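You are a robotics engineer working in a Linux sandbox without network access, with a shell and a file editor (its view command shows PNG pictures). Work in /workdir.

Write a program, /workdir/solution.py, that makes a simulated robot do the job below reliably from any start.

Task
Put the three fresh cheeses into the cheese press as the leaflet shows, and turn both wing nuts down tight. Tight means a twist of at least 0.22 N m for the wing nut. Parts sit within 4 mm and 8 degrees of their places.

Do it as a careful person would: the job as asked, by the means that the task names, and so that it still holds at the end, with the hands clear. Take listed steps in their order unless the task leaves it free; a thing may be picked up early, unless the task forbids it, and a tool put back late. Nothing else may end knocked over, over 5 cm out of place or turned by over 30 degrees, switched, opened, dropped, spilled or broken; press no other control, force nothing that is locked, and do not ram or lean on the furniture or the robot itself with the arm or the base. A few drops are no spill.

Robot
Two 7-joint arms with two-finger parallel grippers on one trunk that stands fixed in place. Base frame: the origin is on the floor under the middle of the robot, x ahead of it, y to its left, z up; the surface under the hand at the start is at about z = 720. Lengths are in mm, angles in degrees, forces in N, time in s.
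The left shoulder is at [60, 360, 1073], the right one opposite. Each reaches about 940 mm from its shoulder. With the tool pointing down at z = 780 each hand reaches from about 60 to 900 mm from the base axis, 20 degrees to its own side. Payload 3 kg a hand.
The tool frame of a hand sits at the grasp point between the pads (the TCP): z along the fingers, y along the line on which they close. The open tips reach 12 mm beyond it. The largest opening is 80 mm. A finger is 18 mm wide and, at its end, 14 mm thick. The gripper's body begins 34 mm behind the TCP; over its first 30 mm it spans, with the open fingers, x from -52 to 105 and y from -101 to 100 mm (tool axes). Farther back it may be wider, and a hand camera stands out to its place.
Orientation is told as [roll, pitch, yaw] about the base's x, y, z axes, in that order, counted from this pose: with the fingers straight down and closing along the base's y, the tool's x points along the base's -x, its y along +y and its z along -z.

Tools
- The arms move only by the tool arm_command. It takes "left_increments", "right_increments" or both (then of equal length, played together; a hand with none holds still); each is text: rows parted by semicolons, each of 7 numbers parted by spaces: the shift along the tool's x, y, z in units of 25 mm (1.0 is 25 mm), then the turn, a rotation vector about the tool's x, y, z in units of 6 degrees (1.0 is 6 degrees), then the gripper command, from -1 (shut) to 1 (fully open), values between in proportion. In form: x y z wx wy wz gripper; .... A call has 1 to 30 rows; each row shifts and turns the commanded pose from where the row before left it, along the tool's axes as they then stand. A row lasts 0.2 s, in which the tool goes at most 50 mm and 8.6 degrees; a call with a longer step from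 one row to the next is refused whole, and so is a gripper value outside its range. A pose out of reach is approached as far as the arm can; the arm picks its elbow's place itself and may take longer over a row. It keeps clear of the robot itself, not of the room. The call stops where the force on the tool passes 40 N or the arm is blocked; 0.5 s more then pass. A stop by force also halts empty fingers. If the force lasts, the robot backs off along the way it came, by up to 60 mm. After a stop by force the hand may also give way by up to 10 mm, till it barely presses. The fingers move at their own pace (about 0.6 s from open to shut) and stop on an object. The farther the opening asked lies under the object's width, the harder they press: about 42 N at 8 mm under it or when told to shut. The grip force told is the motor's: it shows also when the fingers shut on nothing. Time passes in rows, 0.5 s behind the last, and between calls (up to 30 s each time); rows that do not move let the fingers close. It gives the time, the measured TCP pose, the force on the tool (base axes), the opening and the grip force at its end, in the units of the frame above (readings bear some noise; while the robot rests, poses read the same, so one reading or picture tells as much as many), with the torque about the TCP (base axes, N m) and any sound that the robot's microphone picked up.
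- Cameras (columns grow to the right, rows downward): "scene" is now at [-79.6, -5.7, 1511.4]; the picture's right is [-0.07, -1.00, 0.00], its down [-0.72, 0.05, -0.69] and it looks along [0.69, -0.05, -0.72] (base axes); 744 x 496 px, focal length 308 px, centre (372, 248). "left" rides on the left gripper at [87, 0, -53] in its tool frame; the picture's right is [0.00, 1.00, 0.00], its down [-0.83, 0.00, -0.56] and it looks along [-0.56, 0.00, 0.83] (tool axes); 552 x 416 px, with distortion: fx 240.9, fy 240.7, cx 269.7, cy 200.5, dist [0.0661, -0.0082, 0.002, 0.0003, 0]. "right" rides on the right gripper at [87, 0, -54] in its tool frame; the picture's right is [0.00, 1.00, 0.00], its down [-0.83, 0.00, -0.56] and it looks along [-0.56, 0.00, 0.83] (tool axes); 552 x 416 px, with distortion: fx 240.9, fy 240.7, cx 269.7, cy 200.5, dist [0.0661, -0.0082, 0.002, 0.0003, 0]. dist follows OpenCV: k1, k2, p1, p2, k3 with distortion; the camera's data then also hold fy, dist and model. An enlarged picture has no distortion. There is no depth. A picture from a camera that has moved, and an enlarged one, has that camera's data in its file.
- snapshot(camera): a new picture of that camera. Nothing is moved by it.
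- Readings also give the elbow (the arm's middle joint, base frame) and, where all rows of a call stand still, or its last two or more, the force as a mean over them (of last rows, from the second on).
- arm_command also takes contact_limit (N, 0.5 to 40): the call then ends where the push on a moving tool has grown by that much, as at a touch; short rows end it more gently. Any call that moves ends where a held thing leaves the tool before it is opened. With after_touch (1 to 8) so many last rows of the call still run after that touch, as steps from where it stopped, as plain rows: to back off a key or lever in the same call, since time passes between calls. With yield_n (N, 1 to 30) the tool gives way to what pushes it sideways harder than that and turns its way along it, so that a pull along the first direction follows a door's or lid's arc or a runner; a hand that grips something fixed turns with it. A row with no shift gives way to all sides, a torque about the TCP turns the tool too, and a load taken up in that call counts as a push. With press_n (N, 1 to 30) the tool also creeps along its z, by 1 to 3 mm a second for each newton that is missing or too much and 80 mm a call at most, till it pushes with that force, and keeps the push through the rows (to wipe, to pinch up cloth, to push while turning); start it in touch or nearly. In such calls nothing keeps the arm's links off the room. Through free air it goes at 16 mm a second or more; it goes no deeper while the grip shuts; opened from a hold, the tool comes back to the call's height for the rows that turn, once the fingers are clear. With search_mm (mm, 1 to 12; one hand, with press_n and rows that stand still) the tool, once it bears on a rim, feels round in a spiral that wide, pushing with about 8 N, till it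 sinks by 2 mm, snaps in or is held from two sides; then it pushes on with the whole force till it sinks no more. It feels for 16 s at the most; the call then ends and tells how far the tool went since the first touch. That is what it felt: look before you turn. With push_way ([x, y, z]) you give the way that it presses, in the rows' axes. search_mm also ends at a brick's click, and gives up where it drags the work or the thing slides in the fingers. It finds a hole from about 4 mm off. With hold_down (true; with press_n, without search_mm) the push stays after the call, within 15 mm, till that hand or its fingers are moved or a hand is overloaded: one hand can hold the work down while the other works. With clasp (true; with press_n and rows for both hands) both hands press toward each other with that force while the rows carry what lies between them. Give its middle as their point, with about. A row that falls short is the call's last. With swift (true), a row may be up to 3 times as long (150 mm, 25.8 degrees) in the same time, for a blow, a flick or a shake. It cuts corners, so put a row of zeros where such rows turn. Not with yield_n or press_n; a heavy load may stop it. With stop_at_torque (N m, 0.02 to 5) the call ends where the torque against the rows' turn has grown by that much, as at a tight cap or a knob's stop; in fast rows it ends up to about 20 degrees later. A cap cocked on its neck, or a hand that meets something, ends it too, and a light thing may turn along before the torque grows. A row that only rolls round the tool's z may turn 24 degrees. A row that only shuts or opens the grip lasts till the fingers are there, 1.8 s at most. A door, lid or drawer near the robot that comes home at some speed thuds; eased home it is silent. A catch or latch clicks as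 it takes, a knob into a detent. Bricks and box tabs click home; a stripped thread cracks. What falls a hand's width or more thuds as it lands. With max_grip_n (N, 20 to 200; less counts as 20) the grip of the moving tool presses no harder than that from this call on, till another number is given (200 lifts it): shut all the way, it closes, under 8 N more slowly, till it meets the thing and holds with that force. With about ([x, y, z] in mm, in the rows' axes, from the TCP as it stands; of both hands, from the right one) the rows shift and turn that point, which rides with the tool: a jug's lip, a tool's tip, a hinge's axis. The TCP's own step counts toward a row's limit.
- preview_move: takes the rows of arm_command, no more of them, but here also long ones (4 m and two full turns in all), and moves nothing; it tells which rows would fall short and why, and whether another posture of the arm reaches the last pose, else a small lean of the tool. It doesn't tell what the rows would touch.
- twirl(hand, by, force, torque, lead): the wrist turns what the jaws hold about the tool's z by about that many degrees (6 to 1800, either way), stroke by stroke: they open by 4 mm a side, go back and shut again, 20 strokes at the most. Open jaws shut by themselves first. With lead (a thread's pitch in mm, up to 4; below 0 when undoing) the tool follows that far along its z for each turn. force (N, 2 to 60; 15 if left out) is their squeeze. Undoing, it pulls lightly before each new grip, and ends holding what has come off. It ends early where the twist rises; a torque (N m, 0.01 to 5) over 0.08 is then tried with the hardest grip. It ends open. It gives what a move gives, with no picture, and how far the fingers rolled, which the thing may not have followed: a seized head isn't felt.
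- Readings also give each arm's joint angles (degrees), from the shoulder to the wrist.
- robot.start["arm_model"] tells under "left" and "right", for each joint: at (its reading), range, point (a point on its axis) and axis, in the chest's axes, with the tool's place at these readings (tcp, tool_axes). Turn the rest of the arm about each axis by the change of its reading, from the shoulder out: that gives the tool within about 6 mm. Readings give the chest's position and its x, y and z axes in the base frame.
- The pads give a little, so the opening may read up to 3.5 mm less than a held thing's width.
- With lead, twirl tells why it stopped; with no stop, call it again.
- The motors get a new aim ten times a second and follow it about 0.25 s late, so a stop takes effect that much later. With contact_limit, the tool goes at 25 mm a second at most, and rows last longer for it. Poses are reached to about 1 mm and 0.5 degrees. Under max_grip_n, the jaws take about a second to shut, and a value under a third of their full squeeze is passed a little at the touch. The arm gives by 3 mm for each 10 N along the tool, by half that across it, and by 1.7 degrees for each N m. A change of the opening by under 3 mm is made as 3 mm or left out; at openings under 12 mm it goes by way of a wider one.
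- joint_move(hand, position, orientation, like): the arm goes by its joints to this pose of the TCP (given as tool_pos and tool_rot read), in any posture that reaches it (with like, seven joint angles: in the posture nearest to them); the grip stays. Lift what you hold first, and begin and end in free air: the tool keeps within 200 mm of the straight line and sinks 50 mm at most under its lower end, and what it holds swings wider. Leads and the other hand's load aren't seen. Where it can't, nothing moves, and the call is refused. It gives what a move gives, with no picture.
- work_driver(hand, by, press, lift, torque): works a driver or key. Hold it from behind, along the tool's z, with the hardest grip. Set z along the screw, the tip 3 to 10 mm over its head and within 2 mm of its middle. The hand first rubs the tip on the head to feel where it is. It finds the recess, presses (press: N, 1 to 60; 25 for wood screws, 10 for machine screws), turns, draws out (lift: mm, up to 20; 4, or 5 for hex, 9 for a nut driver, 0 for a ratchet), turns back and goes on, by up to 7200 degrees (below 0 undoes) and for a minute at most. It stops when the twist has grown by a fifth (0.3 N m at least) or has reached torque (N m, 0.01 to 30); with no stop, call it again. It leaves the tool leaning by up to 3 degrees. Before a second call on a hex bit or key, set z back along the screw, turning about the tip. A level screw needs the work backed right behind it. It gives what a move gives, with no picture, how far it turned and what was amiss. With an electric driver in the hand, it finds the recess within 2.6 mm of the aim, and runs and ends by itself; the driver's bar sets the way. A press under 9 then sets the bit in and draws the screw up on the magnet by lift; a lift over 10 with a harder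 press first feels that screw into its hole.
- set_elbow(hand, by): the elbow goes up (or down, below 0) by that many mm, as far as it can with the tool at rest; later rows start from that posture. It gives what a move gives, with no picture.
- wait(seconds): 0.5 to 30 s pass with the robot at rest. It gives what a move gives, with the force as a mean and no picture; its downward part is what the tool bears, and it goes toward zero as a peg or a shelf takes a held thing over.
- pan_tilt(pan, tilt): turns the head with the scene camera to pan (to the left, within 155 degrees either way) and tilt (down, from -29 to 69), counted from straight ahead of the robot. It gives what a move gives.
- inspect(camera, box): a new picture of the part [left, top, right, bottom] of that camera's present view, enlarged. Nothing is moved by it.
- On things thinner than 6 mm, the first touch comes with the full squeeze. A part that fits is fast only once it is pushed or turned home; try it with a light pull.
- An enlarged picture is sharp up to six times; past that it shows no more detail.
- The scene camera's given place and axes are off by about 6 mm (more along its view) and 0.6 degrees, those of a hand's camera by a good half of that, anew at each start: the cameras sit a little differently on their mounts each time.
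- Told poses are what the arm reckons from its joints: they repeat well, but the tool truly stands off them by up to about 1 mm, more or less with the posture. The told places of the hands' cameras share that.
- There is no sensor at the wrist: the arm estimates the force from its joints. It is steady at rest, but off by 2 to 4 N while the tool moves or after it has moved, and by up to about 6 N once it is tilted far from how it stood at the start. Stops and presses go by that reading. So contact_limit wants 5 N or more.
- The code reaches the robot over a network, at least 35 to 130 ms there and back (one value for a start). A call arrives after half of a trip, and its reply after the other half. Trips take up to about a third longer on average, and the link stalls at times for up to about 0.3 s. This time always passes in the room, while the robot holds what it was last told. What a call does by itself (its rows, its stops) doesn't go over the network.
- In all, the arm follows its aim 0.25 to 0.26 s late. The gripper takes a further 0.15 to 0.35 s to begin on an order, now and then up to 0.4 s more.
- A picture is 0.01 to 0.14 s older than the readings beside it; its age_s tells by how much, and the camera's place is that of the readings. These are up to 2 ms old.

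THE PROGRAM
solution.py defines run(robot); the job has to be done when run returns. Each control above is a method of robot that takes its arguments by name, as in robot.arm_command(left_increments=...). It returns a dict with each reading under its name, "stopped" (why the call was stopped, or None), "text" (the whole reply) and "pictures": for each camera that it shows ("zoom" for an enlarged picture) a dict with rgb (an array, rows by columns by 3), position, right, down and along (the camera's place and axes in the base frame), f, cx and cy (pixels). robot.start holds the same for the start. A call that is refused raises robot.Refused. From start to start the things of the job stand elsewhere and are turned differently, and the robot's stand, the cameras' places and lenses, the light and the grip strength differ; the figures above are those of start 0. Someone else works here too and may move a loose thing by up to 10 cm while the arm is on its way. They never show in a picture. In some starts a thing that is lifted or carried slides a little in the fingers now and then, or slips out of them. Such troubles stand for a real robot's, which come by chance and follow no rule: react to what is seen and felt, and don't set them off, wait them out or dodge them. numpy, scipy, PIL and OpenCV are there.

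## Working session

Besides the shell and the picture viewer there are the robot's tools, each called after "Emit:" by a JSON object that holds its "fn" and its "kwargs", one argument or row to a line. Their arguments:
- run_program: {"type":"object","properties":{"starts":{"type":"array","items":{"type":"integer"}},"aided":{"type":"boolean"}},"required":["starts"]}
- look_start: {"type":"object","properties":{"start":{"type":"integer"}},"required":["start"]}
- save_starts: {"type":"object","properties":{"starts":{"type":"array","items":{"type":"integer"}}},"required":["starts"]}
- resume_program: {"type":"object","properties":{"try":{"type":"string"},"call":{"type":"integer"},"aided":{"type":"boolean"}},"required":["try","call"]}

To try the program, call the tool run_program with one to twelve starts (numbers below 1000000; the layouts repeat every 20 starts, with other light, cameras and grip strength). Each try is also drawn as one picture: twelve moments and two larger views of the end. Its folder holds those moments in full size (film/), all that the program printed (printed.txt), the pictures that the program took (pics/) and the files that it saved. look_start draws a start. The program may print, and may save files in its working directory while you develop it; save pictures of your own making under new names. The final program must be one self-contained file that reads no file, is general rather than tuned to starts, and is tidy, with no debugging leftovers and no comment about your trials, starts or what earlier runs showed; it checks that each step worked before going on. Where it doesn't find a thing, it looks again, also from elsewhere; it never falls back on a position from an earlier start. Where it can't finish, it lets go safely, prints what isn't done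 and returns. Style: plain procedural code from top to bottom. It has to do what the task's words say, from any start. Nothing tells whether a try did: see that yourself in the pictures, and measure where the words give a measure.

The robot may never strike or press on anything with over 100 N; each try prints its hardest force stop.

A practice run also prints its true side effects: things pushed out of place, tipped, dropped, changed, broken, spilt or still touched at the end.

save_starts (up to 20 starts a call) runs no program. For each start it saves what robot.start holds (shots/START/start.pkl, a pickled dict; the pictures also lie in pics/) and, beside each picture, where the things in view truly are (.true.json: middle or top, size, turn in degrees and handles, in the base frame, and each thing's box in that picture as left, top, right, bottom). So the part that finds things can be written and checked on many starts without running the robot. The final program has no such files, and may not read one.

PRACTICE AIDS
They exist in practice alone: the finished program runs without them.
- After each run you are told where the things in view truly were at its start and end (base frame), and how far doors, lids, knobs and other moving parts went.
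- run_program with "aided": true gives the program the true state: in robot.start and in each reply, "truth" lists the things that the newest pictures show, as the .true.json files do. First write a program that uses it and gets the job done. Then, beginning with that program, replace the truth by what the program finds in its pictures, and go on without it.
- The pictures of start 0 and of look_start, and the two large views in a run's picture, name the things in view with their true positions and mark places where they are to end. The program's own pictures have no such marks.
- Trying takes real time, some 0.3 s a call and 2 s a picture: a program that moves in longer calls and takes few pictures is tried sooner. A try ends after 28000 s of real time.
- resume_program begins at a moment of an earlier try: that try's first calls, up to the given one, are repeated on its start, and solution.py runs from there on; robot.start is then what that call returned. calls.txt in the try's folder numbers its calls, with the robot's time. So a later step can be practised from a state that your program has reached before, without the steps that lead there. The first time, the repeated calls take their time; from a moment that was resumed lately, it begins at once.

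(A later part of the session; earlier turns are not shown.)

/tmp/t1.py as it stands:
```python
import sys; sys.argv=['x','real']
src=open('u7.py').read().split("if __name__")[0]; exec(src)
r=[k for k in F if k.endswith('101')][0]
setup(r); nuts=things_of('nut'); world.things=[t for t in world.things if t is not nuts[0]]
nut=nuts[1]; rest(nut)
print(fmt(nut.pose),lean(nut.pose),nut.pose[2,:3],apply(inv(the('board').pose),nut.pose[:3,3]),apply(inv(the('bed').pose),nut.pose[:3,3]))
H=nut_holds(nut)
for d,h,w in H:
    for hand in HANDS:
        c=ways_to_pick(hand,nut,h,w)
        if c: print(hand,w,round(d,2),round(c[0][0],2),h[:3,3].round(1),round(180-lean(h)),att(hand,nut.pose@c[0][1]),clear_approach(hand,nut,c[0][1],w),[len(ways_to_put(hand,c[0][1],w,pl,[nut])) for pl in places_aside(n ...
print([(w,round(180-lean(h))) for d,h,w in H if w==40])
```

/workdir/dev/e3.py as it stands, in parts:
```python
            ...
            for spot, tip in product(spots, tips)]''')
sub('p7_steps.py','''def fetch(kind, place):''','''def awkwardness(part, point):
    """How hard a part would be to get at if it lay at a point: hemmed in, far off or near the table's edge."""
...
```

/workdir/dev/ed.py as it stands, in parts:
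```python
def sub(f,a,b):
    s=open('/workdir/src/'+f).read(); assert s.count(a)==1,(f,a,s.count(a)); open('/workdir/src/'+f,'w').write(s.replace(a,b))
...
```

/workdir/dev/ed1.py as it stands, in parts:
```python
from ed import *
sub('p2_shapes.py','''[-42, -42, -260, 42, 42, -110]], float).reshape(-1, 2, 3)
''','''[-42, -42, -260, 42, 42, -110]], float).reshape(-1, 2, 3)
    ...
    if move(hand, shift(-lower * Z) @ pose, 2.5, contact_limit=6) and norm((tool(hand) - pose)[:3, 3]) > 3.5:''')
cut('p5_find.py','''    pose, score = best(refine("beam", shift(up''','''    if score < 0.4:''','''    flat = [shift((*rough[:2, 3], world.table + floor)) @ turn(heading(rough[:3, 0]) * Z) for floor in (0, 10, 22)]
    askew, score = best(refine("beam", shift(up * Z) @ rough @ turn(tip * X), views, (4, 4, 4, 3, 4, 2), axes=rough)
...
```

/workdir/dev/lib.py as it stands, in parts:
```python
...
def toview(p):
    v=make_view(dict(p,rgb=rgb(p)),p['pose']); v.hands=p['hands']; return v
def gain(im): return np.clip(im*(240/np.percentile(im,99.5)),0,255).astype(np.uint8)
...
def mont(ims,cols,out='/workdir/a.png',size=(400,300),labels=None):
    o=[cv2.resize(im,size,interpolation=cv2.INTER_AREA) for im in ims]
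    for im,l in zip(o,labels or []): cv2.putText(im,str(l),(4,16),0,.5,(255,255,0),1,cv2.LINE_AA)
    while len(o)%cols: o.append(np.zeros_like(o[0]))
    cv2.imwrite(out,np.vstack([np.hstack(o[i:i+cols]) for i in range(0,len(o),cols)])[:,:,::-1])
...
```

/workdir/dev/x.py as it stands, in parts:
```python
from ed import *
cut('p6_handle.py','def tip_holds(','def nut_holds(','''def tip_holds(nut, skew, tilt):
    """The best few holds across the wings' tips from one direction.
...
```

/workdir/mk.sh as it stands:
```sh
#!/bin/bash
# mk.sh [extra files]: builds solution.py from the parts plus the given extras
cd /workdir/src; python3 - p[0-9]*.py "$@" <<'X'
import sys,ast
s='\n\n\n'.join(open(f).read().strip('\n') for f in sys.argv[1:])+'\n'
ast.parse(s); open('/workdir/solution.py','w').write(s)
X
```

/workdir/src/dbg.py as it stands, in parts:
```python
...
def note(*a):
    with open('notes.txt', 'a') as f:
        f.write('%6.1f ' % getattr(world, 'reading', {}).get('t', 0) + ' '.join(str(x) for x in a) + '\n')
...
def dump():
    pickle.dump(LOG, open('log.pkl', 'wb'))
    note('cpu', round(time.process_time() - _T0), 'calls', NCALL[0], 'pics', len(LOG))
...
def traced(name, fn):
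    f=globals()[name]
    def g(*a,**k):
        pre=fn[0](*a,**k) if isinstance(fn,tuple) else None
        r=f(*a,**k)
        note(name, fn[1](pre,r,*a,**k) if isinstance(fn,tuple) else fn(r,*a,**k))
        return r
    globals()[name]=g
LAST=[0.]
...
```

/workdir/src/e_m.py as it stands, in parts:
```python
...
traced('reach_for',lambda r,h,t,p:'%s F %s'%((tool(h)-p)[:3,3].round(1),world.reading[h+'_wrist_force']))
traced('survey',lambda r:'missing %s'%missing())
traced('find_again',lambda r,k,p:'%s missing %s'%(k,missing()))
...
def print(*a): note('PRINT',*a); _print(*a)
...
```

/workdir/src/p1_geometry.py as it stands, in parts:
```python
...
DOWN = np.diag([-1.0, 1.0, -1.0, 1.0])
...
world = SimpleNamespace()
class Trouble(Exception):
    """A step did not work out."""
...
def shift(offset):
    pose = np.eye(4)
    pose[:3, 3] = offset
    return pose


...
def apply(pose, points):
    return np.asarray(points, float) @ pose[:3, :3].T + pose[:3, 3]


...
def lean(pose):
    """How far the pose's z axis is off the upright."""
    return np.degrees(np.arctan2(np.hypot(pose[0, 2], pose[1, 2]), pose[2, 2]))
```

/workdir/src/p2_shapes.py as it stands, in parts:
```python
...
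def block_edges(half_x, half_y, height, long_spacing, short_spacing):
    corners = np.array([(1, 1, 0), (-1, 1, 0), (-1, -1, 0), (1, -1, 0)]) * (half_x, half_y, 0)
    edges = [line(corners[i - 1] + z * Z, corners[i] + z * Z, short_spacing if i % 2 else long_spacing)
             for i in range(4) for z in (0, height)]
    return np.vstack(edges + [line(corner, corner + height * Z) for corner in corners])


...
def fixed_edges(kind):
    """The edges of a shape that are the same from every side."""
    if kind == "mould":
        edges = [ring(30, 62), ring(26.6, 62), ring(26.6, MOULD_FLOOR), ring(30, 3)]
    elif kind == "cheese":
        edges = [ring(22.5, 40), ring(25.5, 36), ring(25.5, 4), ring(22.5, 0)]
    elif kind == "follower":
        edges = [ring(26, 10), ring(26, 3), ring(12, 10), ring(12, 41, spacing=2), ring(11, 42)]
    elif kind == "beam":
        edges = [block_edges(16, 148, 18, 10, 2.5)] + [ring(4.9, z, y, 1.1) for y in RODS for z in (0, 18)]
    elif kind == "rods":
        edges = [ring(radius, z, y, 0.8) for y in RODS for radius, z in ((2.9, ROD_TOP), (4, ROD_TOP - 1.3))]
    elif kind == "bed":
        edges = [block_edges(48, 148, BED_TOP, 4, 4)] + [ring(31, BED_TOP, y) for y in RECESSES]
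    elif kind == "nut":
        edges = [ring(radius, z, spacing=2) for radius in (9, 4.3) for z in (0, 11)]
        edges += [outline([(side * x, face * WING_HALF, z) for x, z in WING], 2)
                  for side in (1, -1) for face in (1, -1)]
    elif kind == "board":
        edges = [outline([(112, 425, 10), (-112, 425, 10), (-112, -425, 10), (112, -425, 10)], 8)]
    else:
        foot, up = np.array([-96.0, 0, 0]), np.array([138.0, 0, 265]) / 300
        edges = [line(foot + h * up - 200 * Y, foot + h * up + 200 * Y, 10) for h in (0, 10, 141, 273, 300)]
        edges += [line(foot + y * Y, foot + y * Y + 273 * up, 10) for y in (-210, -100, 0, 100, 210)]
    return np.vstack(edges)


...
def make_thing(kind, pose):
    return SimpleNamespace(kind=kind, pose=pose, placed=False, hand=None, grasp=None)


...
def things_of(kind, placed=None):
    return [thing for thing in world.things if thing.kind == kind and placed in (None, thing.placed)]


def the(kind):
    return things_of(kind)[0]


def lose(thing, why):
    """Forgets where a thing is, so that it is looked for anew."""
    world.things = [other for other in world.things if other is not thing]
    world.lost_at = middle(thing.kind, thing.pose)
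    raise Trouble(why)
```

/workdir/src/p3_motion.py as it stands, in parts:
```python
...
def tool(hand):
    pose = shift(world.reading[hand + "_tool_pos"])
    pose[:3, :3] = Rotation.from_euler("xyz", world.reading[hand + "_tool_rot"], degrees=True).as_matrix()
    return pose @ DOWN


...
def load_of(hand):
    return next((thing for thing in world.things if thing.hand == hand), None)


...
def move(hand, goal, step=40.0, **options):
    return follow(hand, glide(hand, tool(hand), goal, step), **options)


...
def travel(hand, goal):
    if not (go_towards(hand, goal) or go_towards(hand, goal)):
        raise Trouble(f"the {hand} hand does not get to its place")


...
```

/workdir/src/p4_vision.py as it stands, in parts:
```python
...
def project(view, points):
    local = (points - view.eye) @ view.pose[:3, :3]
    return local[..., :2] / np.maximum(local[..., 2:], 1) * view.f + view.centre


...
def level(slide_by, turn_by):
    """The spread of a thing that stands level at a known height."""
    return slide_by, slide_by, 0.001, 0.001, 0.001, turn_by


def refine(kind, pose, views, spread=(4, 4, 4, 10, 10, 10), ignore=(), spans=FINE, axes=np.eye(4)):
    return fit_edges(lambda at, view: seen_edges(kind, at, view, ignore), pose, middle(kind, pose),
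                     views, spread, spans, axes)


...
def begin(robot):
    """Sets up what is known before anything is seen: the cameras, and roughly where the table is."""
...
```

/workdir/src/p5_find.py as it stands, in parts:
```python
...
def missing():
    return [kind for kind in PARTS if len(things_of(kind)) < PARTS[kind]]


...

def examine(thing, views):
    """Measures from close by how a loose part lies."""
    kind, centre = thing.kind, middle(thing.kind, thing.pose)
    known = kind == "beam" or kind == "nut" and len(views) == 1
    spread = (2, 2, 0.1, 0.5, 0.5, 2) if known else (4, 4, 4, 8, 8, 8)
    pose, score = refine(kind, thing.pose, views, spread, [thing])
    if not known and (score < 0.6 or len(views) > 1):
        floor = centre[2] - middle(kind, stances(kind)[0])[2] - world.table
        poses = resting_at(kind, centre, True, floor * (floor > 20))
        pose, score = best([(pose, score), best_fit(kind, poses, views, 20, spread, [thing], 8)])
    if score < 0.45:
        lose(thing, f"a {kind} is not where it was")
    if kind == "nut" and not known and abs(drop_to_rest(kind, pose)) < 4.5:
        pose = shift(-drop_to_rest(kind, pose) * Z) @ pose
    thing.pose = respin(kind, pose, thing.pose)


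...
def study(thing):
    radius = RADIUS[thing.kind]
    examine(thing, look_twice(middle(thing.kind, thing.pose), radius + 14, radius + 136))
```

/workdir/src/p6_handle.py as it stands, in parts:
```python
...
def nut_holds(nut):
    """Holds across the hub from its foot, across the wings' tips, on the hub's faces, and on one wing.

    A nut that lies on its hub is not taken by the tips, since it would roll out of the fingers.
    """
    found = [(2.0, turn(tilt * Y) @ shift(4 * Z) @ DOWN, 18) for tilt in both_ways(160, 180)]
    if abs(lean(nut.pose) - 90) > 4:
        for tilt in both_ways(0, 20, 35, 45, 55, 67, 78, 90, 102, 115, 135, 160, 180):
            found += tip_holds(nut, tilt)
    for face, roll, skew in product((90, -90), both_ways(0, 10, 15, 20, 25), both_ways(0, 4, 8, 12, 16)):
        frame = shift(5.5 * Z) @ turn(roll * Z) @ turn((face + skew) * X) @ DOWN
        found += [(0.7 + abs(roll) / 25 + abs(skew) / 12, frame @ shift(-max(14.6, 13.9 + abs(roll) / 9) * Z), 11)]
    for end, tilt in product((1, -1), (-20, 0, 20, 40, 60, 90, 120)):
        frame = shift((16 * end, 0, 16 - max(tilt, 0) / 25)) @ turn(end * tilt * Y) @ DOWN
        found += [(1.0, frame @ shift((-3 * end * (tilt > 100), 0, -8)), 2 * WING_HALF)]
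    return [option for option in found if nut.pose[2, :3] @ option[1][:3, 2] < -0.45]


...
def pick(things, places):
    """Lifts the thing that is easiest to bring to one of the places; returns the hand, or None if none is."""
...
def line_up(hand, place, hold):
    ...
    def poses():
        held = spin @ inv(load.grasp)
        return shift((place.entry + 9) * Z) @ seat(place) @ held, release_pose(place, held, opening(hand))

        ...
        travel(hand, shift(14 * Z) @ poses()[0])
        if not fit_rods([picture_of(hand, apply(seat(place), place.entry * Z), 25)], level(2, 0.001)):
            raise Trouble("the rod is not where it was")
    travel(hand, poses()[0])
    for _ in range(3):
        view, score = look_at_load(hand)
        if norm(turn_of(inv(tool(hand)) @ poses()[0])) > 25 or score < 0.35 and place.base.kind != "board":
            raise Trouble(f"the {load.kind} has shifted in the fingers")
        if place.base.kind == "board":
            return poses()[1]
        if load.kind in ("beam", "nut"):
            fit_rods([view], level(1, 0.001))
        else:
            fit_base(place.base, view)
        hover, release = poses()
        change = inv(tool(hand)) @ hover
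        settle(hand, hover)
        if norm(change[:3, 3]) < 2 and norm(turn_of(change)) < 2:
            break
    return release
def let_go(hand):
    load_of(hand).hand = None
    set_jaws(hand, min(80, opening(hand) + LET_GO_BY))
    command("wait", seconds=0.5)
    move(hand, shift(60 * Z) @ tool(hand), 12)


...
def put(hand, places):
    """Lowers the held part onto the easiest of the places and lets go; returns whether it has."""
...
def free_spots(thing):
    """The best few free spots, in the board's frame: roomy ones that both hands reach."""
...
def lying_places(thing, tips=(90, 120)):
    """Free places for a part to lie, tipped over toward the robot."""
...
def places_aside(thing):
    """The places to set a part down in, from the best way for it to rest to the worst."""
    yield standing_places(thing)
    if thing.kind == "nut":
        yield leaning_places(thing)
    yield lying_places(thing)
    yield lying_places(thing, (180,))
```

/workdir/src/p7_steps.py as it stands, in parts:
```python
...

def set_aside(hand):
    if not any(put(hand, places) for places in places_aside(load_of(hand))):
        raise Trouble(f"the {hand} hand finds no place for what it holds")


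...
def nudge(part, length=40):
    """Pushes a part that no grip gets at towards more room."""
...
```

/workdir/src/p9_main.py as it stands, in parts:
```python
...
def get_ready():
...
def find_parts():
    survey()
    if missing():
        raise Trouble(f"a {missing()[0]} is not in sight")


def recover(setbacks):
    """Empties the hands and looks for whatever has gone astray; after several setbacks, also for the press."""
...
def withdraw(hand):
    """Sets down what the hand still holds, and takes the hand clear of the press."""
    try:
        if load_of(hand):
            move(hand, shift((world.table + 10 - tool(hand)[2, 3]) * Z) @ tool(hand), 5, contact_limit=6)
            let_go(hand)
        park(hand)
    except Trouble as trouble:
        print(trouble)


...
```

```bash
cd /workdir/dev; export OMP_NUM_THREADS=1; cat > /tmp/e1.py <<'X'
from ed import *
sub('p6_handle.py','''    A nut that lies on its hub is not taken by the tips, since it would roll out of the fingers.
''','''    The tips are taken only while both are at one height; otherwise the nut would roll out of the fingers.
''')
sub('p6_handle.py','    if abs(lean(nut.pose) - 90) > 4:\n','    if abs(nut.pose[2, 0]) < 0.16:\n')
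sub('p6_handle.py','''        if place.base.kind == "board":
            return poses()[1]
''','''        if place.base.kind == "board":
            fit_board([view])
            return poses()[1]
''')
sub('p5_find.py','''def examine(thing, views):''','''def fit_board(views):
    """Corrects the place of the board, if close pictures show its edge."""
    board = the("board")
    pose, score = refine("board", board.pose, views, level(2, 0.001))
    if score > 0.3:
        board.pose = pose


def examine(thing, views):''')
sub('p5_find.py','''    if score < 0.45:
        lose(thing, f"a {kind} is not where it was")
''','''    if score < (0.36 if known and kind == "nut" else 0.45):
        lose(thing, f"a {kind} is not where it was")
    if kind == "nut":
        fit_board(views)
''')
sub('p2_shapes.py','(112, -425, 10)], 8)]','(112, -425, 10)], 4)]')
sub('p7_steps.py','''def set_aside(hand):
    if not any(put(hand, places) for places in places_aside(load_of(hand))):
        raise Trouble(f"the {hand} hand finds no place for what it holds")
''','''def lower_and_let_go(hand):
    move(hand, shift((world.table + 13 - tool(hand)[2, 3]) * Z) @ tool(hand), 5, contact_limit=6)
    let_go(hand)


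def set_aside(hand):
    """Puts the held part on a free spot; if it sits badly in the fingers, it is set down however it comes to lie."""
    load = load_of(hand)
    if not any(put(hand, places) for places in places_aside(load)):
        for spot in free_spots(load)[:1]:
            travel(hand, shift(apply(the("board").pose @ spot, 110 * Z)) @ DOWN)
        lower_and_let_go(hand)
        lose(load, f"the {load.kind} sat badly in the fingers")
''')
sub('p9_main.py','''            move(hand, shift((world.table + 10 - tool(hand)[2, 3]) * Z) @ tool(hand), 5, contact_limit=6)
            let_go(hand)
''','''            lower_and_let_go(hand)
''')
sub('e_m.py',"traced('survey'","traced('fit_board',(lambda v:the('board').pose.copy(),lambda p,r,v:'%.2f d %s'%(LAST[0],(the('board').pose-p)[:2,3].round(1))))\ntraced('survey'")
X
PYTHONPATH=/workdir/dev python3 /tmp/e1.py; python3 /tmp/t1.py; ls /workdir/runs/051*start122/*.pkl /workdir/runs/051*start120/*start_nut*.pkl; cat /workdir/src/e_a.py /workdir/src/e_t.py
```

```text
[ 830.6 -174.5  731.9] ax [ 0.99 -0.12  0.  ] yaw 83.2 89.95391281665654 [0.04 1.   0.  ] [ 113.41 -262.35   11.91] [  61.99 -263.12    1.91]
right 40 0.43 4.13 [ 0.   7.6 13.8] 115 sw -1,-25 roll -65 True [0, 0, 10, 0]
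right 40 0.44 3.82 [ 0.   8.2 15.1] 115 sw -1,-25 roll -65 True [0, 0, 10, 0]
right 40 0.46 3.82 [ 0.   8.5 13.3] 115 sw -1,-25 roll -65 True [0, 0, 10, 0]
right 40 0.32 2.24 [ 0.   7.2 14. ] 102 sw 1,-12 roll -65 True [0, 0, 12, 0]
right 40 0.32 2.15 [ 0.   7.5 15.5] 102 sw 1,-12 roll -65 True [0, 0, 12, 0]
right 40 0.37 2.27 [ 0.   6.5 15.7] 102 sw 1,-12 roll -65 True [0, 0, 12, 0]
[(40, 135), (40, 135), (40, 135), (40, 115), (40, 115), (40, 115), (40, 102), (40, 102), (40, 102), (40, 90), (40, 90), (40, 90), (40, 78), (40, 78), (40, 78), (40, 67), (40, 67), (40, 67), (40, 55), (40, 55), (40, 55), (40, 45), (40, 45), (40, 45), (40, 35), (40, 35), (40, 35)]
/workdir/runs/051_start120/start_nut_-128.0_491.pkl
/workdir/runs/051_start120/start_nut_-128.0_520.pkl
/workdir/runs/051_start120/start_nut_-128.0_576.pkl
/workdir/runs/051_start120/start_nut_128.0_680.pkl
/workdir/runs/051_start120/start_nut_128.0_767.pkl
/workdir/runs/051_start120/start_nut_128.0_829.pkl
/workdir/runs/051_start120/start_nut_128.0_913.pkl
/workdir/runs/051_start122/clear_beam_away__65.pkl
/workdir/runs/051_start122/draw_bed_near__92.pkl
/workdir/runs/051_start122/log.pkl
/workdir/runs/051_start122/put_in_beam_421.pkl
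/workdir/runs/051_start122/put_in_cheese_-78.0_193.pkl
/workdir/runs/051_start122/put_in_cheese_0.0_272.pkl
/workdir/runs/051_start122/put_in_cheese_0.0_295.pkl
/workdir/runs/051_start122/put_in_cheese_78.0_223.pkl
/workdir/runs/051_start122/put_in_cheese_78.0_243.pkl
/workdir/runs/051_start122/put_in_follower_-78.0_323.pkl
/workdir/runs/051_start122/put_in_follower_0.0_392.pkl
/workdir/runs/051_start122/put_in_follower_78.0_358.pkl
/workdir/runs/051_start122/put_in_mould_-78.0_92.pkl
/workdir/runs/051_start122/put_in_mould_0.0_159.pkl
/workdir/runs/051_start122/put_in_mould_78.0_128.pkl
/workdir/runs/051_start122/recover_1_237.pkl
/workdir/runs/051_start122/recover_1_289.pkl
/workdir/runs/051_start122/recover_1_482.pkl
/workdir/runs/051_start122/recover_2_511.pkl
/workdir/runs/051_start122/recover_3_570.pkl
/workdir/runs/051_start122/recover_4_645.pkl
/workdir/runs/051_start122/recover_5_705.pkl
/workdir/runs/051_start122/recover_6_764.pkl
/workdir/runs/051_start122/recover_7_838.pkl
/workdir/runs/051_start122/recover_8_897.pkl
/workdir/runs/051_start122/recover_9_956.pkl
/workdir/runs/051_start122/start_nut_-128.0_460.pkl
/workdir/runs/051_start122/start_nut_-128.0_490.pkl
def run(robot):
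    begin(robot); h='right'; world.jaws[h]=55
    def shot(tag):
        show(h,tag)
        picture_of(h,apply(tool(h),(0,0,8)),36); picture_of(h,apply(tool(h),(0,-21,10)),12)
    shot('start')
    for i in range(3):
        command('wait',seconds=.5); show(h,'w')
    for w in (48,44,41,38):
        set_jaws(h,w,35); command('wait',seconds=.5); shot(w)
    move(h,shift(3*Z)@tool(h),1); shot('up')
    dump()
FORCE=[35]
def grip(hand, thing, width):
    set_jaws(hand, 0, FORCE[0] if width==40 else 35); command("wait", seconds=0.8)
    w=[opening(hand)]; f=world.reading[hand+'_finger_force']; T=tool(hand); world.T=T
    if abs(opening(hand) - width) > 6 or not squeezing(hand):
        note('TIPS',FORCE[0],world.desc,'MISS',w,f)
        set_jaws(hand, width + OPEN_BY); move(hand, tool(hand) @ shift(-STAND_OFF * Z), 12)
        lose(thing, f"the fingers have missed the {thing.kind}")
    if width==40:
        move(hand,shift(3*Z)@T,1); w.append(opening(hand)); command('wait',seconds=.6); w.append(opening(hand))
        world.w=w; note('TIPS',FORCE[0],world.desc,w,f)
    grasp = inv(T) @ thing.pose
    if abs(grasp[1, 2]) < 0.1:
        grasp = turn_about(apply(grasp, HEIGHT[thing.kind] / 2 * Z), turn_between(grasp[:3, 2], unit(grasp[:3, 2] * (1, 0, 1)))) @ grasp
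        grasp[1, 3] = 0
    thing.hand, thing.grasp = hand, grasp
_rf=reach_for
def reach_for(hand,thing,pose):
    e=rng.uniform(-1.5,1.5,2)*(opening(hand)>45); h=inv(thing.pose)@pose
    world.desc='t%.0f sw%.0f roll%.0f a%.0f e%.1f'%(180-lean(h),180-lean(pose),wrap(heading(thing.pose[2,:3])-90,180),apply(inv(h),14*Z)[0],unit(pose[:2,0])@e)
    _rf(hand,thing,shift((*e,0))@pose)
rng=np.random.default_rng(1)
def run(robot):
    begin(robot); get_ready(); find_parts(); n=0; fresh=False
    for i in range(40):
      if n>=COUNT: break
      try:
        if missing() or load_of('left') or load_of('right'): recover(1); fresh=False
        nuts=things_of('nut'); nut=nuts[0] if n<COUNT/2 else nuts[-1]
        if not fresh or n==COUNT/2: study(nut)
        FORCE[0]=(20,35)[n%2]; fresh=False
        if lean(nut.pose)<40:
            hand=pick([nut],lying_places(nut,(65,)))
            if not hand: break
            put(hand,lying_places(nut,(65,))); continue
        n+=1
        hand=pick([nut],standing_places(nut))
        if not hand:
            n-=1; hand=pick([nut],lying_places(nut))
            if not hand: n=COUNT/2 if n<COUNT/2 else COUNT; continue
            put(hand,lying_places(nut)); continue
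        command('wait',seconds=1); note('HELD',opening(hand),apply(nut.grasp,[(21,0,14),(-21,0,14)])[:,::2].round(1).tolist()); check_load(hand)
        move(hand,shift(1*Z)@world.T,4,contact_limit=6); let_go(hand); fresh=True
        examine(nut,[picture_of(hand,middle('nut',nut.pose),44)])
        if abs(wrap(heading(nut.pose[2,:3])-90,180))<12 or n%4==0: fresh=False
      except Trouble as t: print(t); fresh=False
    dump()
COUNT=16
```

```bash
cd /workdir; cat > src/e_t.py <<'X'
def run(robot):
    begin(robot); get_ready(); find_parts(); stood=0
    for i in range(24):
      if stood>=4: break
      try:
        if missing() or load_of('left') or load_of('right'): recover(1)
        nut=sorted(things_of('nut'),key=lambda n:-lean(n.pose))[0]
        study(nut); note('STANCE','lean %.0f roll %.0f'%(lean(nut.pose),np.degrees(np.arcsin(nut.pose[2,0]))),apply(inv(the('board').pose),apply(nut.pose,-9*np.sign(nut.pose[2,1])*Y)).round(1))
        if lean(nut.pose)<40:
            hand=pick([nut],lying_places(nut,(65,)))
            if not hand: break
            put(hand,lying_places(nut,(65,))); continue
        hand=next(filter(None,(pick([nut],places) for places in places_aside(nut))),None)
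        if hand is None: nudge(nut); break
        set_aside(hand); stood+=lean(nut.pose)<40
      except Trouble as t: print(t)
    dump()
X
./mk.sh dbg.py e_m.py e_t.py
```

```text
(no output)
```

Emit:
{"fn": "run_program", "kwargs": {
  "starts": [122,120,77,121],
  "aided": true
}}

```text
start 122: the program ran to its end; ended at 1397 s after 836 calls; force stops 0; side effects: none; picture: runs/054_start122/film.png
truly, at the start (base frame, mm): press bed middle [769.0, -72.0, 802.0], turned -88.0 degrees; cheese mould middle [669.0, 162.0, 761.0], turned 19.0 degrees; fresh cheese middle [629.0, -332.0, 752.0], turned -170.0 degrees; wooden follower middle [774.0, 121.0, 751.0], turned -3.0 degrees; cheese mould middle [840.0, 321.0, 757.0], turned 6.0 degrees; fresh cheese middle [722.0, -363.0, 752.0], turned -86.0 degrees; wooden follower middle [645.0, 378.0, 741.0], turned 26.0 degrees; cheese mould middle [671.0, 259.0, 761.0], turned 164.0 degrees; fresh cheese middle [797.0, -290.0, 750.0], turned 97.0 degrees; wooden follower middle [777.0, 242.0, 751.0], turned -14.0 degrees; press beam middle [647.0, -76.0, 751.0], turned -88.0 degrees; wing nut middle [825.0, -467.0, 739.0], turned -120.0 degrees; wrapped cheese middle [595.0, -720.0, 740.0], turned -94.0 degrees; pasta box middle [690.0, -740.0, 750.0], turned -87.0 degrees
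truly, at the end (base frame, mm): press bed middle [769.0, -72.0, 802.0], turned -88.0 degrees; cheese mould middle [669.0, 162.0, 761.0], turned 19.0 degrees; fresh cheese middle [629.0, -332.0, 752.0], turned -170.0 degrees; wooden follower middle [774.0, 121.0, 751.0], turned -3.0 degrees; cheese mould middle [840.0, 321.0, 757.0], turned 6.0 degrees; fresh cheese middle [722.0, -363.0, 752.0], turned -86.0 degrees; wooden follower middle [645.0, 378.0, 741.0], turned 26.0 degrees; cheese mould middle [671.0, 259.0, 761.0], turned 164.0 degrees; fresh cheese middle [797.0, -290.0, 750.0], turned 97.0 degrees; wooden follower middle [777.0, 242.0, 751.0], turned -14.0 degrees; press beam middle [647.0, -76.0, 751.0], turned -88.0 degrees; wing nut middle [566.0, 1.0, 729.0], turned -88.0 degrees; wing nut middle [569.0, -60.0, 731.0], turned 91.0 degrees; draining board middle [719.0, -74.0, 731.0], turned -88.0 degrees
the nut has slipped out of the right hand

start 120: the program ran to its end; ended at 584 s after 358 calls; force stops 0; side effects: none; picture: runs/054_start120/film.png
truly, at the start (base frame, mm): press bed middle [801.0, -42.0, 802.0], turned 88.0 degrees; cheese mould middle [678.0, 165.0, 761.0], turned -90.0 degrees; fresh cheese middle [718.0, -280.0, 752.0], turned -79.0 degrees; wooden follower middle [753.0, 192.0, 751.0], turned -100.0 degrees; cheese mould middle [678.0, 255.0, 761.0], turned -90.0 degrees; fresh cheese middle [817.0, -484.0, 746.0], turned 15.0 degrees; wooden follower middle [831.0, 253.0, 751.0], turned -169.0 degrees; cheese mould middle [612.0, 408.0, 756.0], turned 75.0 degrees; fresh cheese middle [791.0, -363.0, 750.0], turned -157.0 degrees; wooden follower middle [757.0, 399.0, 747.0], turned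 70.0 degrees; press beam middle [663.0, -45.0, 751.0], turned -90.0 degrees; wing nut middle [615.0, -334.0, 729.0], turned -179.0 degrees; wing nut middle [674.0, -477.0, 731.0], turned -177.0 degrees; draining board middle [735.0, -45.0, 731.0], turned -90.0 degrees
truly, at the end (base frame, mm): press bed middle [801.0, -42.0, 802.0], turned 88.0 degrees; cheese mould middle [678.0, 165.0, 761.0], turned -90.0 degrees; fresh cheese middle [718.0, -280.0, 752.0], turned -79.0 degrees; wooden follower middle [753.0, 192.0, 751.0], turned -100.0 degrees; cheese mould middle [678.0, 255.0, 761.0], turned -90.0 degrees; fresh cheese middle [817.0, -484.0, 746.0], turned 15.0 degrees; wooden follower middle [831.0, 253.0, 751.0], turned -169.0 degrees; cheese mould middle [612.0, 408.0, 756.0], turned 75.0 degrees; fresh cheese middle [791.0, -363.0, 750.0], turned -157.0 degrees; wooden follower middle [757.0, 400.0, 747.0], turned 70.0 degrees; press beam middle [663.0, -45.0, 751.0], turned -90.0 degrees; wing nut middle [583.0, -46.0, 731.0], turned 90.0 degrees; wing nut middle [609.0, 156.0, 733.0], turned -15.0 degrees; draining board middle [735.0, -45.0, 731.0], turned -90.0 degrees; wrapped cheese middle [595.0, -720.0, 740.0], turned -94.0 degrees; pasta box middle [690.0, -740.0, 750.0], turned -87.0 degrees
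the fingers meet something on their way to the nut
a nut is not where it was
the nut has slipped out of the right hand

start 77: the program ran to its end; ended at 798 s after 534 calls; force stops 0; side effects: none; picture: runs/054_start77/film.png
truly, at the start (base frame, mm): press bed middle [774.0, -7.0, 802.0], turned -87.0 degrees; cheese mould middle [639.0, 389.0, 761.0], turned 117.0 degrees; fresh cheese middle [769.0, -243.0, 750.0], turned -78.0 degrees; wooden follower middle [677.0, 276.0, 751.0], turned -74.0 degrees; cheese mould middle [582.0, 293.0, 758.0], turned -90.0 degrees; fresh cheese middle [797.0, -446.0, 746.0], turned -140.0 degrees; wooden follower middle [750.0, 200.0, 751.0], turned -60.0 degrees; cheese mould middle [846.0, 261.0, 756.0], turned 18.0 degrees; fresh cheese middle [679.0, -462.0, 745.0], turned 92.0 degrees; wooden follower middle [834.0, 349.0, 747.0], turned -132.0 degrees; press beam middle [652.0, -14.0, 751.0], turned -87.0 degrees; wing nut middle [614.0, -308.0, 729.0], turned -161.0 degrees; wing nut middle [701.0, -358.0, 741.0], turned -74.0 degrees; draining board middle [724.0, -10.0, 731.0], turned -87.0 degrees
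truly, at the end (base frame, mm): press bed middle [774.0, -7.0, 802.0], turned -87.0 degrees; cheese mould middle [639.0, 389.0, 761.0], turned 117.0 degrees; fresh cheese middle [770.0, -243.0, 750.0], turned -78.0 degrees; wooden follower middle [677.0, 276.0, 751.0], turned -74.0 degrees; cheese mould middle [582.0, 293.0, 758.0], turned -90.0 degrees; fresh cheese middle [797.0, -446.0, 746.0], turned -140.0 degrees; wooden follower middle [750.0, 200.0, 751.0], turned -60.0 degrees; cheese mould middle [846.0, 261.0, 756.0], turned 18.0 degrees; wooden follower middle [834.0, 349.0, 747.0], turned -132.0 degrees; press beam middle [652.0, -14.0, 751.0], turned -87.0 degrees; wing nut middle [576.0, -73.0, 731.0], turned 93.0 degrees; wing nut middle [568.0, 86.0, 731.0], turned 94.0 degrees; draining board middle [724.0, -10.0, 731.0], turned -87.0 degrees

start 121: the program ran to its end; ended at 1358 s after 821 calls; force stops 0; side effects: none; picture: runs/054_start121/film.png
truly, at the start (base frame, mm): press bed middle [779.0, 90.0, 802.0], turned -92.0 degrees; cheese mould middle [649.0, 306.0, 761.0], turned -76.0 degrees; fresh cheese middle [631.0, -122.0, 752.0], turned 80.0 degrees; wooden follower middle [743.0, 356.0, 751.0], turned -35.0 degrees; cheese mould middle [605.0, 475.0, 756.0], turned 87.0 degrees; fresh cheese middle [663.0, -193.0, 752.0], turned -92.0 degrees; wooden follower middle [838.0, 380.0, 751.0], turned 0.0 degrees; cheese mould middle [750.0, 481.0, 761.0], turned -75.0 degrees; fresh cheese middle [583.0, -246.0, 745.0], turned 116.0 degrees; wooden follower middle [657.0, 388.0, 751.0], turned 79.0 degrees; press beam middle [657.0, 95.0, 751.0], turned -92.0 degrees; wing nut middle [843.0, -176.0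, 729.0], turned 83.0 degrees; wing nut middle [796.0, -307.0, 739.0], turned 77.0 degrees; draining board middle [729.0, 92.0, 731.0], turned -92.0 degrees
truly, at the end (base frame, mm): press bed middle [779.0, 90.0, 802.0], turned -92.0 degrees; cheese mould middle [649.0, 306.0, 761.0], turned -76.0 degrees; fresh cheese middle [631.0, -122.0, 752.0], turned 80.0 degrees; wooden follower middle [743.0, 356.0, 751.0], turned -35.0 degrees; cheese mould middle [605.0, 475.0, 756.0], turned 87.0 degrees; fresh cheese middle [663.0, -193.0, 752.0], turned -92.0 degrees; wooden follower middle [838.0, 380.0, 751.0], turned 0.0 degrees; cheese mould middle [750.0, 481.0, 761.0], turned -75.0 degrees; fresh cheese middle [583.0, -246.0, 745.0], turned 116.0 degrees; wooden follower middle [657.0, 388.0, 751.0], turned 79.0 degrees; press beam middle [657.0, 95.0, 751.0], turned -92.0 degrees; wing nut middle [571.0, 41.0, 729.0], turned -92.0 degrees; wing nut middle [575.0, 99.0, 731.0], turned 87.0 degrees; draining board middle [729.0, 92.0, 731.0], turned -92.0 degrees; wrapped cheese middle [595.0, -620.0, 740.0], turned -94.0 degrees; pasta box middle [690.0, -640.0, 750.0], turned -87.0 degrees
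```

```bash
cd /workdir; for s in 122 120; do echo == $s; grep -E "STANCE|choose ->|PRINT|SLIP|grip|fit_load|STOP|fit_board" runs/054_start$s/notes.txt | cut -c1-150 | head -90; done
```

```text
== 122
 108.4 fit_board 0.50 d [-0.8 -0.5]
 108.4 STANCE lean 91 roll 1 [ 106.  -400.7   10.2]
 108.4 choose ->('board', 0) right nut at [ 836. -473.  739.] lean 91 hold [-0. 10. 14.] 55 w 40 sw -19,-31 roll 112 cpu 37
 121.8 fit_board 0.80 d [1.  1.5]
 123.3 fit_board 0.75 d [ 0.6 -0.3]
 132.4 grip 40.6 32.6
 134.0 fit_load #27 0.84 d [-0.5 -0.6  0.3] [ 0.5 -0.2  0.2] ERR [ 0.  -1.3 -0.1] tilt 90.6/90
 146.6 fit_load #28 0.82 d [ 0.8 -1.1  0.1] [0.6 0.2 0.6] ERR [ 0.6 -0.1 -0.3] tilt 33.0/32
 146.6 fit_board 0.40 d [2.8 0.1]
 162.9 fit_board 0.41 d [-3.6 -0.1]
 162.9 STANCE lean 89 roll -0 [  90.9 -332.5   10. ]
 162.9 choose ->('board', 0) right nut at [ 819. -405.  739.] lean 89 hold [-0.  8. 13.] 78 w 40 sw -11,3 roll -151 cpu 42
 169.9 fit_board 0.72 d [2.2 2.4]
 171.4 fit_board 0.83 d [-0.  -0.3]
 180.8 grip 40.7 32.5
 182.3 fit_load #33 0.86 d [0.6 0.2 0.4] [-0.4 -0.4 -0.6] ERR [0.1 0.2 0.6] tilt 89.8/90
 189.1   STOP arm_command stopped in row 15 (right hand): the held thing left the tool; the commanded pose is now the measured one
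 189.1   SLIP right nut rows 84 from [ 823. -392.  772.] at [ 634. -382.  792.] to [564. 163. 749.] F 0.0 
 189.1 PRINT the nut has slipped out of the right hand
 212.8 fit_board 0.57 d [-0.2 -0. ]
 212.8 STANCE lean 122 roll -0 [ -93.2 -330.1   17.9]
 212.8 choose ->('board', 90) right nut at [ 639. -401.  745.] lean 122 hold [-0.  6.  6.] 115 w 40 sw -7,3 roll 26 cpu 51
 221.4 fit_board 0.65 d [-2.6 -0.1]
 222.9 fit_board 0.63 d [0.1 0. ]
 232.0 grip 40.6 32.4
 233.6 fit_load #39 0.83 d [-0.1  0.   0.2] [0.2 0.4 0.5] ERR [-0.7 -0.9  0.5] tilt 122.3/122
 241.7 fit_load #40 0.84 d [ 0.1 -0.7  0.2] [ 0.3  0.1 -0.4] ERR [ 0.9 -1.2  0.3] tilt 120.3/120
 241.7 fit_board 0.66 d [2.8 0.1]
 267.4 fit_board 0.37 d [0.7 0. ]
 267.4 STANCE lean 123 roll -1 [-140.1  160.1    6.2]
 282.0 choose ->('board', 90) right nut at [572.  83. 734.] lean 123 hold [ 0. 14.  1.] 106 w 11 sw 1,-17 roll 6 cpu 58
 288.8 fit_board 0.33 d [-0.8 -0. ]
 290.3 fit_board 0.46 d [0.4 0. ]
 299.4 grip 10.7 31.1
 301.0 fit_load #45 0.71 d [ 0.5  0.6 -1.6] [ 0.6 13.5 -3.1] ERR [ 1.3  0.2 -1.4] tilt 109.3/106
 303.5 fit_load #46 0.71 d [-0.3 -0.2  0.3] [0.  0.8 0.6] ERR [-0.4 -0.1 -0.7] tilt 89.2/87
 303.5 fit_board 0.35 d [-0.9 -0. ]
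 326.4 fit_board 0.66 d [-1.4 -0. ]
 326.4 STANCE lean 91 roll 18 [-141.6  140.8    0.5]
 339.1 choose ->('board', 90) right nut at [572.  66. 729.] lean 91 hold [ 0. 15.  6.] 90 w 11 sw -18,-2 roll 9 cpu 62
 346.2 fit_board 0.68 d [-1.1 -0. ]
 347.9 fit_board 0.61 d [-0.4 -0. ]
 357.2 grip 10.7 31.0
 358.7 fit_load #51 0.70 d [-0.1  0.5 -0.3] [ 2.  -0.3  0.1] ERR [ 0.  -0.8  0.3] tilt 90.6/90
 362.2 fit_load #52 0.72 d [0.2 0.2 0.5] [-0.4 -1.4 -1. ] ERR [-0.2 -0.4  0.2] tilt 91.6/90
 362.2 fit_board 0.40 d [-0.2 -0. ]
 381.3 fit_board 0.69 d [1.8 0.1]
 381.3 STANCE lean 90 roll -19 [-144.5  195.9    0.5]
 395.8 choose ->('board', 90) right nut at [567. 116. 729.] lean 90 hold [ 0. 15.  7.] 86 w 11 sw 14,-14 roll -31 cpu 68
 402.8 fit_board 0.45 d [2.  0.1]
 404.3 fit_board 0.58 d [-0.2 -0. ]
 413.7 grip 10.5 30.9
 415.3 fit_load #57 0.73 d [0.8 0.8 0.4] [-1.6 -2.1 -1.4] ERR [0.1 0.2 0.5] tilt 93.0/92
 418.0 fit_load #58 0.73 d [-0.2 -0.6 -0.2] [-0.8 -0.  -0.2] ERR [-0.8 -0.3 -0.1] tilt 90.5/89
 418.0 fit_board 0.36 d [0.5 0. ]
 419.9   STOP arm_command stopped in row 5 (right hand): the force on the tool changed by as much as was asked; the commanded pose now l
 437.8 fit_board 0.47 d [1.3 0. ]
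 437.8 STANCE lean 90 roll -19 [-144.8   97.2    0.5]
 451.6 choose ->('board', 90) right nut at [573.  18. 729.] lean 90 hold [ 0. 15.  7.] 86 w 11 sw 15,-13 roll -20 cpu 73
 458.0 fit_board 0.47 d [-1.5 -0. ]
 459.5 fit_board 0.58 d [0. 0.]
 469.0 grip 10.5 30.9
 470.6 fit_load #63 0.70 d [0.4 1.2 0.7] [-2.4 -1.3  0.4] ERR [-0.7 -0.7  0.5] tilt 92.6/92
 473.1 fit_load #64 0.74 d [ 0.1 -0.2 -0.5] [ 0.3 -1.3 -1.6] ERR [-0.8 -0.6  0.6] tilt 91.2/90
 473.1 fit_board 0.40 d [0.4 0. ]
 492.5 fit_board 0.50 d [-0.4 -0. ]
 492.5 STANCE lean 90 roll -19 [-142.4  176.2    0.5]
 506.4 choose ->('board', 90) right nut at [572.  97. 729.] lean 90 hold [ 0. 15.  7.] 86 w 11 sw 14,-13 roll -27 cpu 78
 513.1 fit_board 0.45 d [0.3 0. ]
 514.6 fit_board 0.57 d [-0. -0.]
 524.0 grip 10.7 31.1
 525.6 fit_load #69 0.74 d [-0.   0.6  0.7] [-3.5 -2.3  0.1] ERR [-0.7 -0.9  0.7] tilt 93.9/94
 528.2 fit_load #70 0.75 d [-0.1 -0.1  0.1] [ 0.1 -0.8 -1.1] ERR [-0.1 -0.5  0.5] tilt 90.7/90
 528.2 fit_board 0.41 d [-0. -0.]
 547.8 fit_board 0.48 d [1.4 0. ]
 547.8 STANCE lean 90 roll -19 [-144.2   97.     0.5]
 562.1 choose ->('board', 90) right nut at [574.  18. 729.] lean 90 hold [ 0. 15.  7.] 86 w 11 sw 14,-13 roll -23 cpu 83
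 568.5 fit_board 0.51 d [-1.3 -0. ]
 570.0 fit_board 0.60 d [-0.1 -0. ]
 579.3 grip 10.7 30.6
 580.9 fit_load #75 0.71 d [0.2 0.1 0.5] [-3.4 -3.5 -1.7] ERR [-0.4  0.  -0.1] tilt 95.2/94
 584.6 fit_load #76 0.73 d [-0.6  0.4 -0.7] [0.1 1.1 0.9] ERR [-0.5 -0.5  0.3] tilt 88.8/89
 584.6 fit_board 0.37 d [0.1 0. ]
 586.5   STOP arm_command stopped in row 5 (right hand): the force on the tool changed by as much as was asked; the commanded pose now l
 606.4 fit_board 0.44 d [1.1 0. ]
 606.4 STANCE lean 90 roll -20 [-143.9   80.1    0.5]
 619.5 choose ->('board', 90) right nut at [576.   0. 729.] lean 90 hold [-3. 15.  6.] 90 w 11 sw 10,-0 roll 12 cpu 87
 626.0 fit_board 0.61 d [-1.1 -0. ]
 627.5 fit_board 0.56 d [-0.1 -0. ]
 636.8 grip 10.4 31.9
== 120
 111.3 fit_board 0.48 d [-0.3 -0. ]
 111.3 STANCE lean 90 roll -16 [-119.5 -299.     0.4]
 111.3 choose ->('board', 81) right nut at [ 615. -345.  729.] lean 90 hold [ 0. 15.  6.] 90 w 11 sw 0,-16 roll -45 cpu 42
 119.3 fit_board 0.62 d [-0.2 -0. ]
 120.8 fit_board 0.63 d [-0.1 -0. ]
 129.8 grip 10.4 25.0
 131.4 fit_load #27 0.77 d [ 1.6 -0.1 -0.4] [-0.9 -1.2  0.2] ERR [-0.4  0.7 -0. ] tilt 91.5/90
 137.1 fit_load #28 0.78 d [-0.2  0.9 -0.1] [-0.3  0.4 -1.2] ERR [-1.5  0.8 -0.4] tilt 81.2/79
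 137.1 fit_board 0.46 d [0.5 0. ]
 151.5 fit_board 0.39 d [-0.9  1.7]
 151.5 STANCE lean 79 roll -1 [ -63.7 -442.5    0. ]
 151.5 choose ->('board', 0) right nut at [ 673. -488.  729.] lean 79 hold [-0.  8. 13.] 55 w 40 sw -24,-2 roll 59 cpu 46
 161.3 fit_board 0.68 d [ 1.9 -2.6]
 161.3 choose ->('board', 81) right nut at [ 675. -487.  729.] lean 79 hold [ 0. 15.  6.] 90 w 11 sw 11,-0 roll -31 cpu 50
 170.8 fit_board 0.57 d [ 0.  -0.9]
 172.4 fit_board 0.44 d [-0.4  1.1]
 181.5 grip 10.6 25.4
 183.1 fit_load #34 0.76 d [ 0.7 -0.7 -1.1] [-0.5 -0.  -1.4] ERR [ 0.5  0.2 -0.7] tilt 80.5/80
 189.3 fit_load #35 0.75 d [-0.3  0.8  0.7] [0.1 0.9 0.7] ERR [-0.9  0.1 -0.1] tilt 82.2/81
 189.3 fit_board 0.53 d [-0.7 -0. ]
 203.7 fit_board 0.58 d [0.7 0. ]
 203.7 STANCE lean 78 roll -2 [-129.3 -319.8    0. ]
 203.7 choose ->('board', 0) right nut at [ 607. -366.  729.] lean 78 hold [-0.  9. 13.] 55 w 40 sw -2,23 roll -44 cpu 55
 212.0 fit_board 0.65 d [-0.1 -0. ]
 213.5 fit_board 0.61 d [-0. -0.]
 223.1 grip 40.9 24.8
 224.6 fit_load #40 0.83 d [0.  0.  0.2] [ 1.3  2.1 -0.2] ERR [-0.9  0.2  0.4] tilt 80.6/80
 230.0 fit_load #41 0.80 d [ 0.9 -0.   0.1] [-0.3 -0.   0.3] ERR [ 0.2  0.4 -0.3] tilt 33.1/32
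 230.0 fit_board 0.45 d [0.2 0. ]
 242.6 fit_board 0.50 d [-0.1 -0. ]
 242.6 STANCE lean 78 roll -2 [-129.3 -201.5   -0. ]
 242.6 choose ->('board', 0) right nut at [ 606. -248.  729.] lean 78 hold [-0.  7.  9.] 78 w 40 sw -2,0 roll 124 cpu 61
 254.8 fit_board 0.66 d [0.7 0. ]
 257.1 fit_board 0.65 d [0.3 0. ]
 264.0   STOP arm_command stopped in row 12 (right hand): the force on the tool changed by as much as was asked; the commanded pose now 
 265.9 PRINT the fingers meet something on their way to the nut
 292.7 fit_board 0.49 d [-1.1 -0. ]
 292.7 STANCE lean 76 roll -2 [-128.7 -201.4    0. ]
 292.7 choose ->('board', 0) right nut at [ 606. -247.  729.] lean 76 hold [-0.  6.  9.] 78 w 40 sw -2,-2 roll 125 cpu 70
 305.3 fit_board 0.66 d [0.8 0. ]
 306.8 fit_board 0.68 d [-0.1 -0. ]
 315.6 grip 40.9 24.9
 317.2 fit_load #51 0.82 d [-0.2  1.2  0.2] [ 0.7  1.7 -0.1] ERR [0.7 1.6 0.7] tilt 79.1/80
 323.8 fit_load #52 0.80 d [ 0.1 -0.5 -0.4] [-0.3  0.4 -0. ] ERR [-0.7  0.5 -0.2] tilt 33.7/34
 323.8 fit_board 0.69 d [-1.8 -0. ]
 337.9 PRINT a nut is not where it was
 366.8 fit_board 0.52 d [-1.7 -0. ]
 366.8 STANCE lean 0 roll 0 [-158.4  198.1    0. ]
 379.2 choose ->('board', 65) right nut at [583. 152. 720.] lean 0 hold [-0. -2. 20.] 45 w 40 sw -0,-45 roll 91 cpu 77
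 389.4 fit_board 0.55 d [0.5 0. ]
 390.9 fit_board 0.69 d [-1.1 -0. ]
 399.7 grip 40.9 24.6
 401.3 fit_load #60 0.78 d [0.2 1.6 0.5] [0.9 0.3 0.3] ERR [0.  1.7 0.4] tilt 0.2/1
 411.4 fit_load #61 0.82 d [0.3 0.8 0.2] [-0.5  0.6 -0.3] ERR [-1.   0.1 -0.3] tilt 64.2/65
 411.4 fit_board 0.26 d [0. 0.]
 436.3 fit_board 0.54 d [-0. -0.]
 436.3 STANCE lean 123 roll 0 [-148.8  140.4    5.9]
 436.3 choose ->('board', 81) left nut at [578.  94. 734.] lean 123 hold [ 0. -6.  6.] 115 w 40 sw 0,-8 roll 72 cpu 82
 445.2 fit_board 0.71 d [-0.9 -0. ]
 446.9 fit_board 0.49 d [-1.9 -0. ]
 457.1 grip 40.7 25.0
 458.7 fit_load #66 0.79 d [ 1.  -0.5 -0.3] [-0.5  1.6 -0.6] ERR [ 0.  -0.8 -0.5] tilt 121.0/122
 469.6 fit_load #67 0.76 d [1.6 0.  0.2] [-1.8  0.7  0.4] ERR [ 1.3  0.6 -0.5] tilt 81.8/82
 469.6 fit_board 0.68 d [0.1 0. ]
 495.6 fit_board 0.46 d [2.1 0. ]
 495.6 STANCE lean 89 roll -19 [-133.5 -201.3   -0.5]
 495.6 choose ->('board', 81) right nut at [ 600. -250.  728.] lean 89 hold [ -6. -15.   4.] 94 w 11 sw -1,-5 roll 38 cpu 86
 503.8 fit_board 0.69 d [2.4 0. ]
 505.3 fit_board 0.64 d [-0.1 -0. ]
 514.2 grip 10.6 25.0
 515.8 fit_load #72 0.72 d [0.4 2.6 1.1] [-8.1  0.1  0. ] ERR [ 0.7  0.4 -0.1] tilt 89.6/89
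 518.6 fit_load #73 0.70 d [ 0.2 -0.3 -0.4] [-0.8 -0.4 -0.2] ERR [-0.1  0.2  0.1] tilt 80.8/80
 518.6 fit_board 0.41 d [-0.8 -0. ]
 531.1 fit_board 0.50 d [1.8 0. ]
 531.1 STANCE lean 79 roll 2 [-131.6 -319.9   -0. ]
 531.1 choose ->('board', 0) right nut at [ 604. -366.  729.] lean 79 hold [ 0. -9. 13.] 55 w 40 sw -1,24 roll -46 cpu 91
 539.6 fit_board 0.71 d [0.2 0. ]
 541.1 fit_board 0.60 d [0.4 0. ]
 550.2 grip 40.9 24.9
 551.8 fit_load #78 0.83 d [-0.4 -0.2  0.1] [1.4 2.7 0.6] ERR [-0.6  0.3  0.4] tilt 81.9/81
 560.1 PRINT the nut has slipped out of the right hand
 560.7   STOP arm_command stopped in row 1 (right hand): the held thing left the tool; the commanded pose is now the measured one
 583.8 fit_board 0.54 d [-2. -0.]
 583.8 STANCE lean 24 roll 22 [-120.7  194.2    2.3]
```

```bash
cd /workdir/dev; export OMP_NUM_THREADS=1; cat > /tmp/t2.py <<'X'
exec(open('/workdir/dev/lib.py').read())
L=load(sys.argv[1]); idx=eval(sys.argv[2])
ims=[]
for i in idx:
    p=L[i]; v=toview(p); im=gain(v.rgb).copy()
    world.things=[make_thing(k,q) for k,q,_,_ in L[i+1]['things']]
    b=the('board')
    e=block_edges(112,425,10,3,3)
    for zz,col in ((10,(0,255,255)),(0,(0,255,0))):
      for q in project(v,apply(b.pose,e[abs(e[:,2]-zz)<.01][:,:3])):
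        if np.abs(q).max()<2000: cv2.circle(im,tuple(int(z) for z in np.round(q*16)),16,col,-1,cv2.LINE_AA,4)
    ims.append(im)
    print(i,(v.eye-b.pose[:3,3]).round(),[ (t['name'][:5],t['centre']) for t in p['truth'] if 'board' in t['name']],b.pose[:3,3].round(1))
mont(ims,3,size=(552,416),labels=idx)
X
python3 /tmp/t2.py '054_start120' '[35,36,37,39,45,67,68,69,71]'
```

```text
35 [-138. -111.   89.] [('drain', [735.0, -45.0, 731.0])] [735.3 -45.6 720. ]
36 [-175. -391.  145.] [('drain', [735.0, -45.0, 731.0])] [735.3 -45.6 720. ]
37 [-178. -253.  147.] [('drain', [735.0, -45.0, 731.0])] [736.  -45.6 720. ]
39 [-168. -322.  131.] [('drain', [735.0, -45.0, 731.0])] [735.8 -45.6 720. ]
45 [ -32. -192.  100.] [('drain', [735.0, -45.0, 731.0])] [736.9 -45.6 720. ]
67 [ -81. -197.  120.] [('drain', [735.0, -45.0, 731.0])] [729.8 -45.6 720. ]
68 [-160. -282.  144.] [('drain', [735.0, -45.0, 731.0])] [729.8 -45.6 720. ]
69 [-193. -149.  147.] [('drain', [735.0, -45.0, 731.0])] [731.9 -45.6 720. ]
71 [-128. -290.  109.] [('drain', [735.0, -45.0, 731.0])] [734.3 -45.6 720. ]
```

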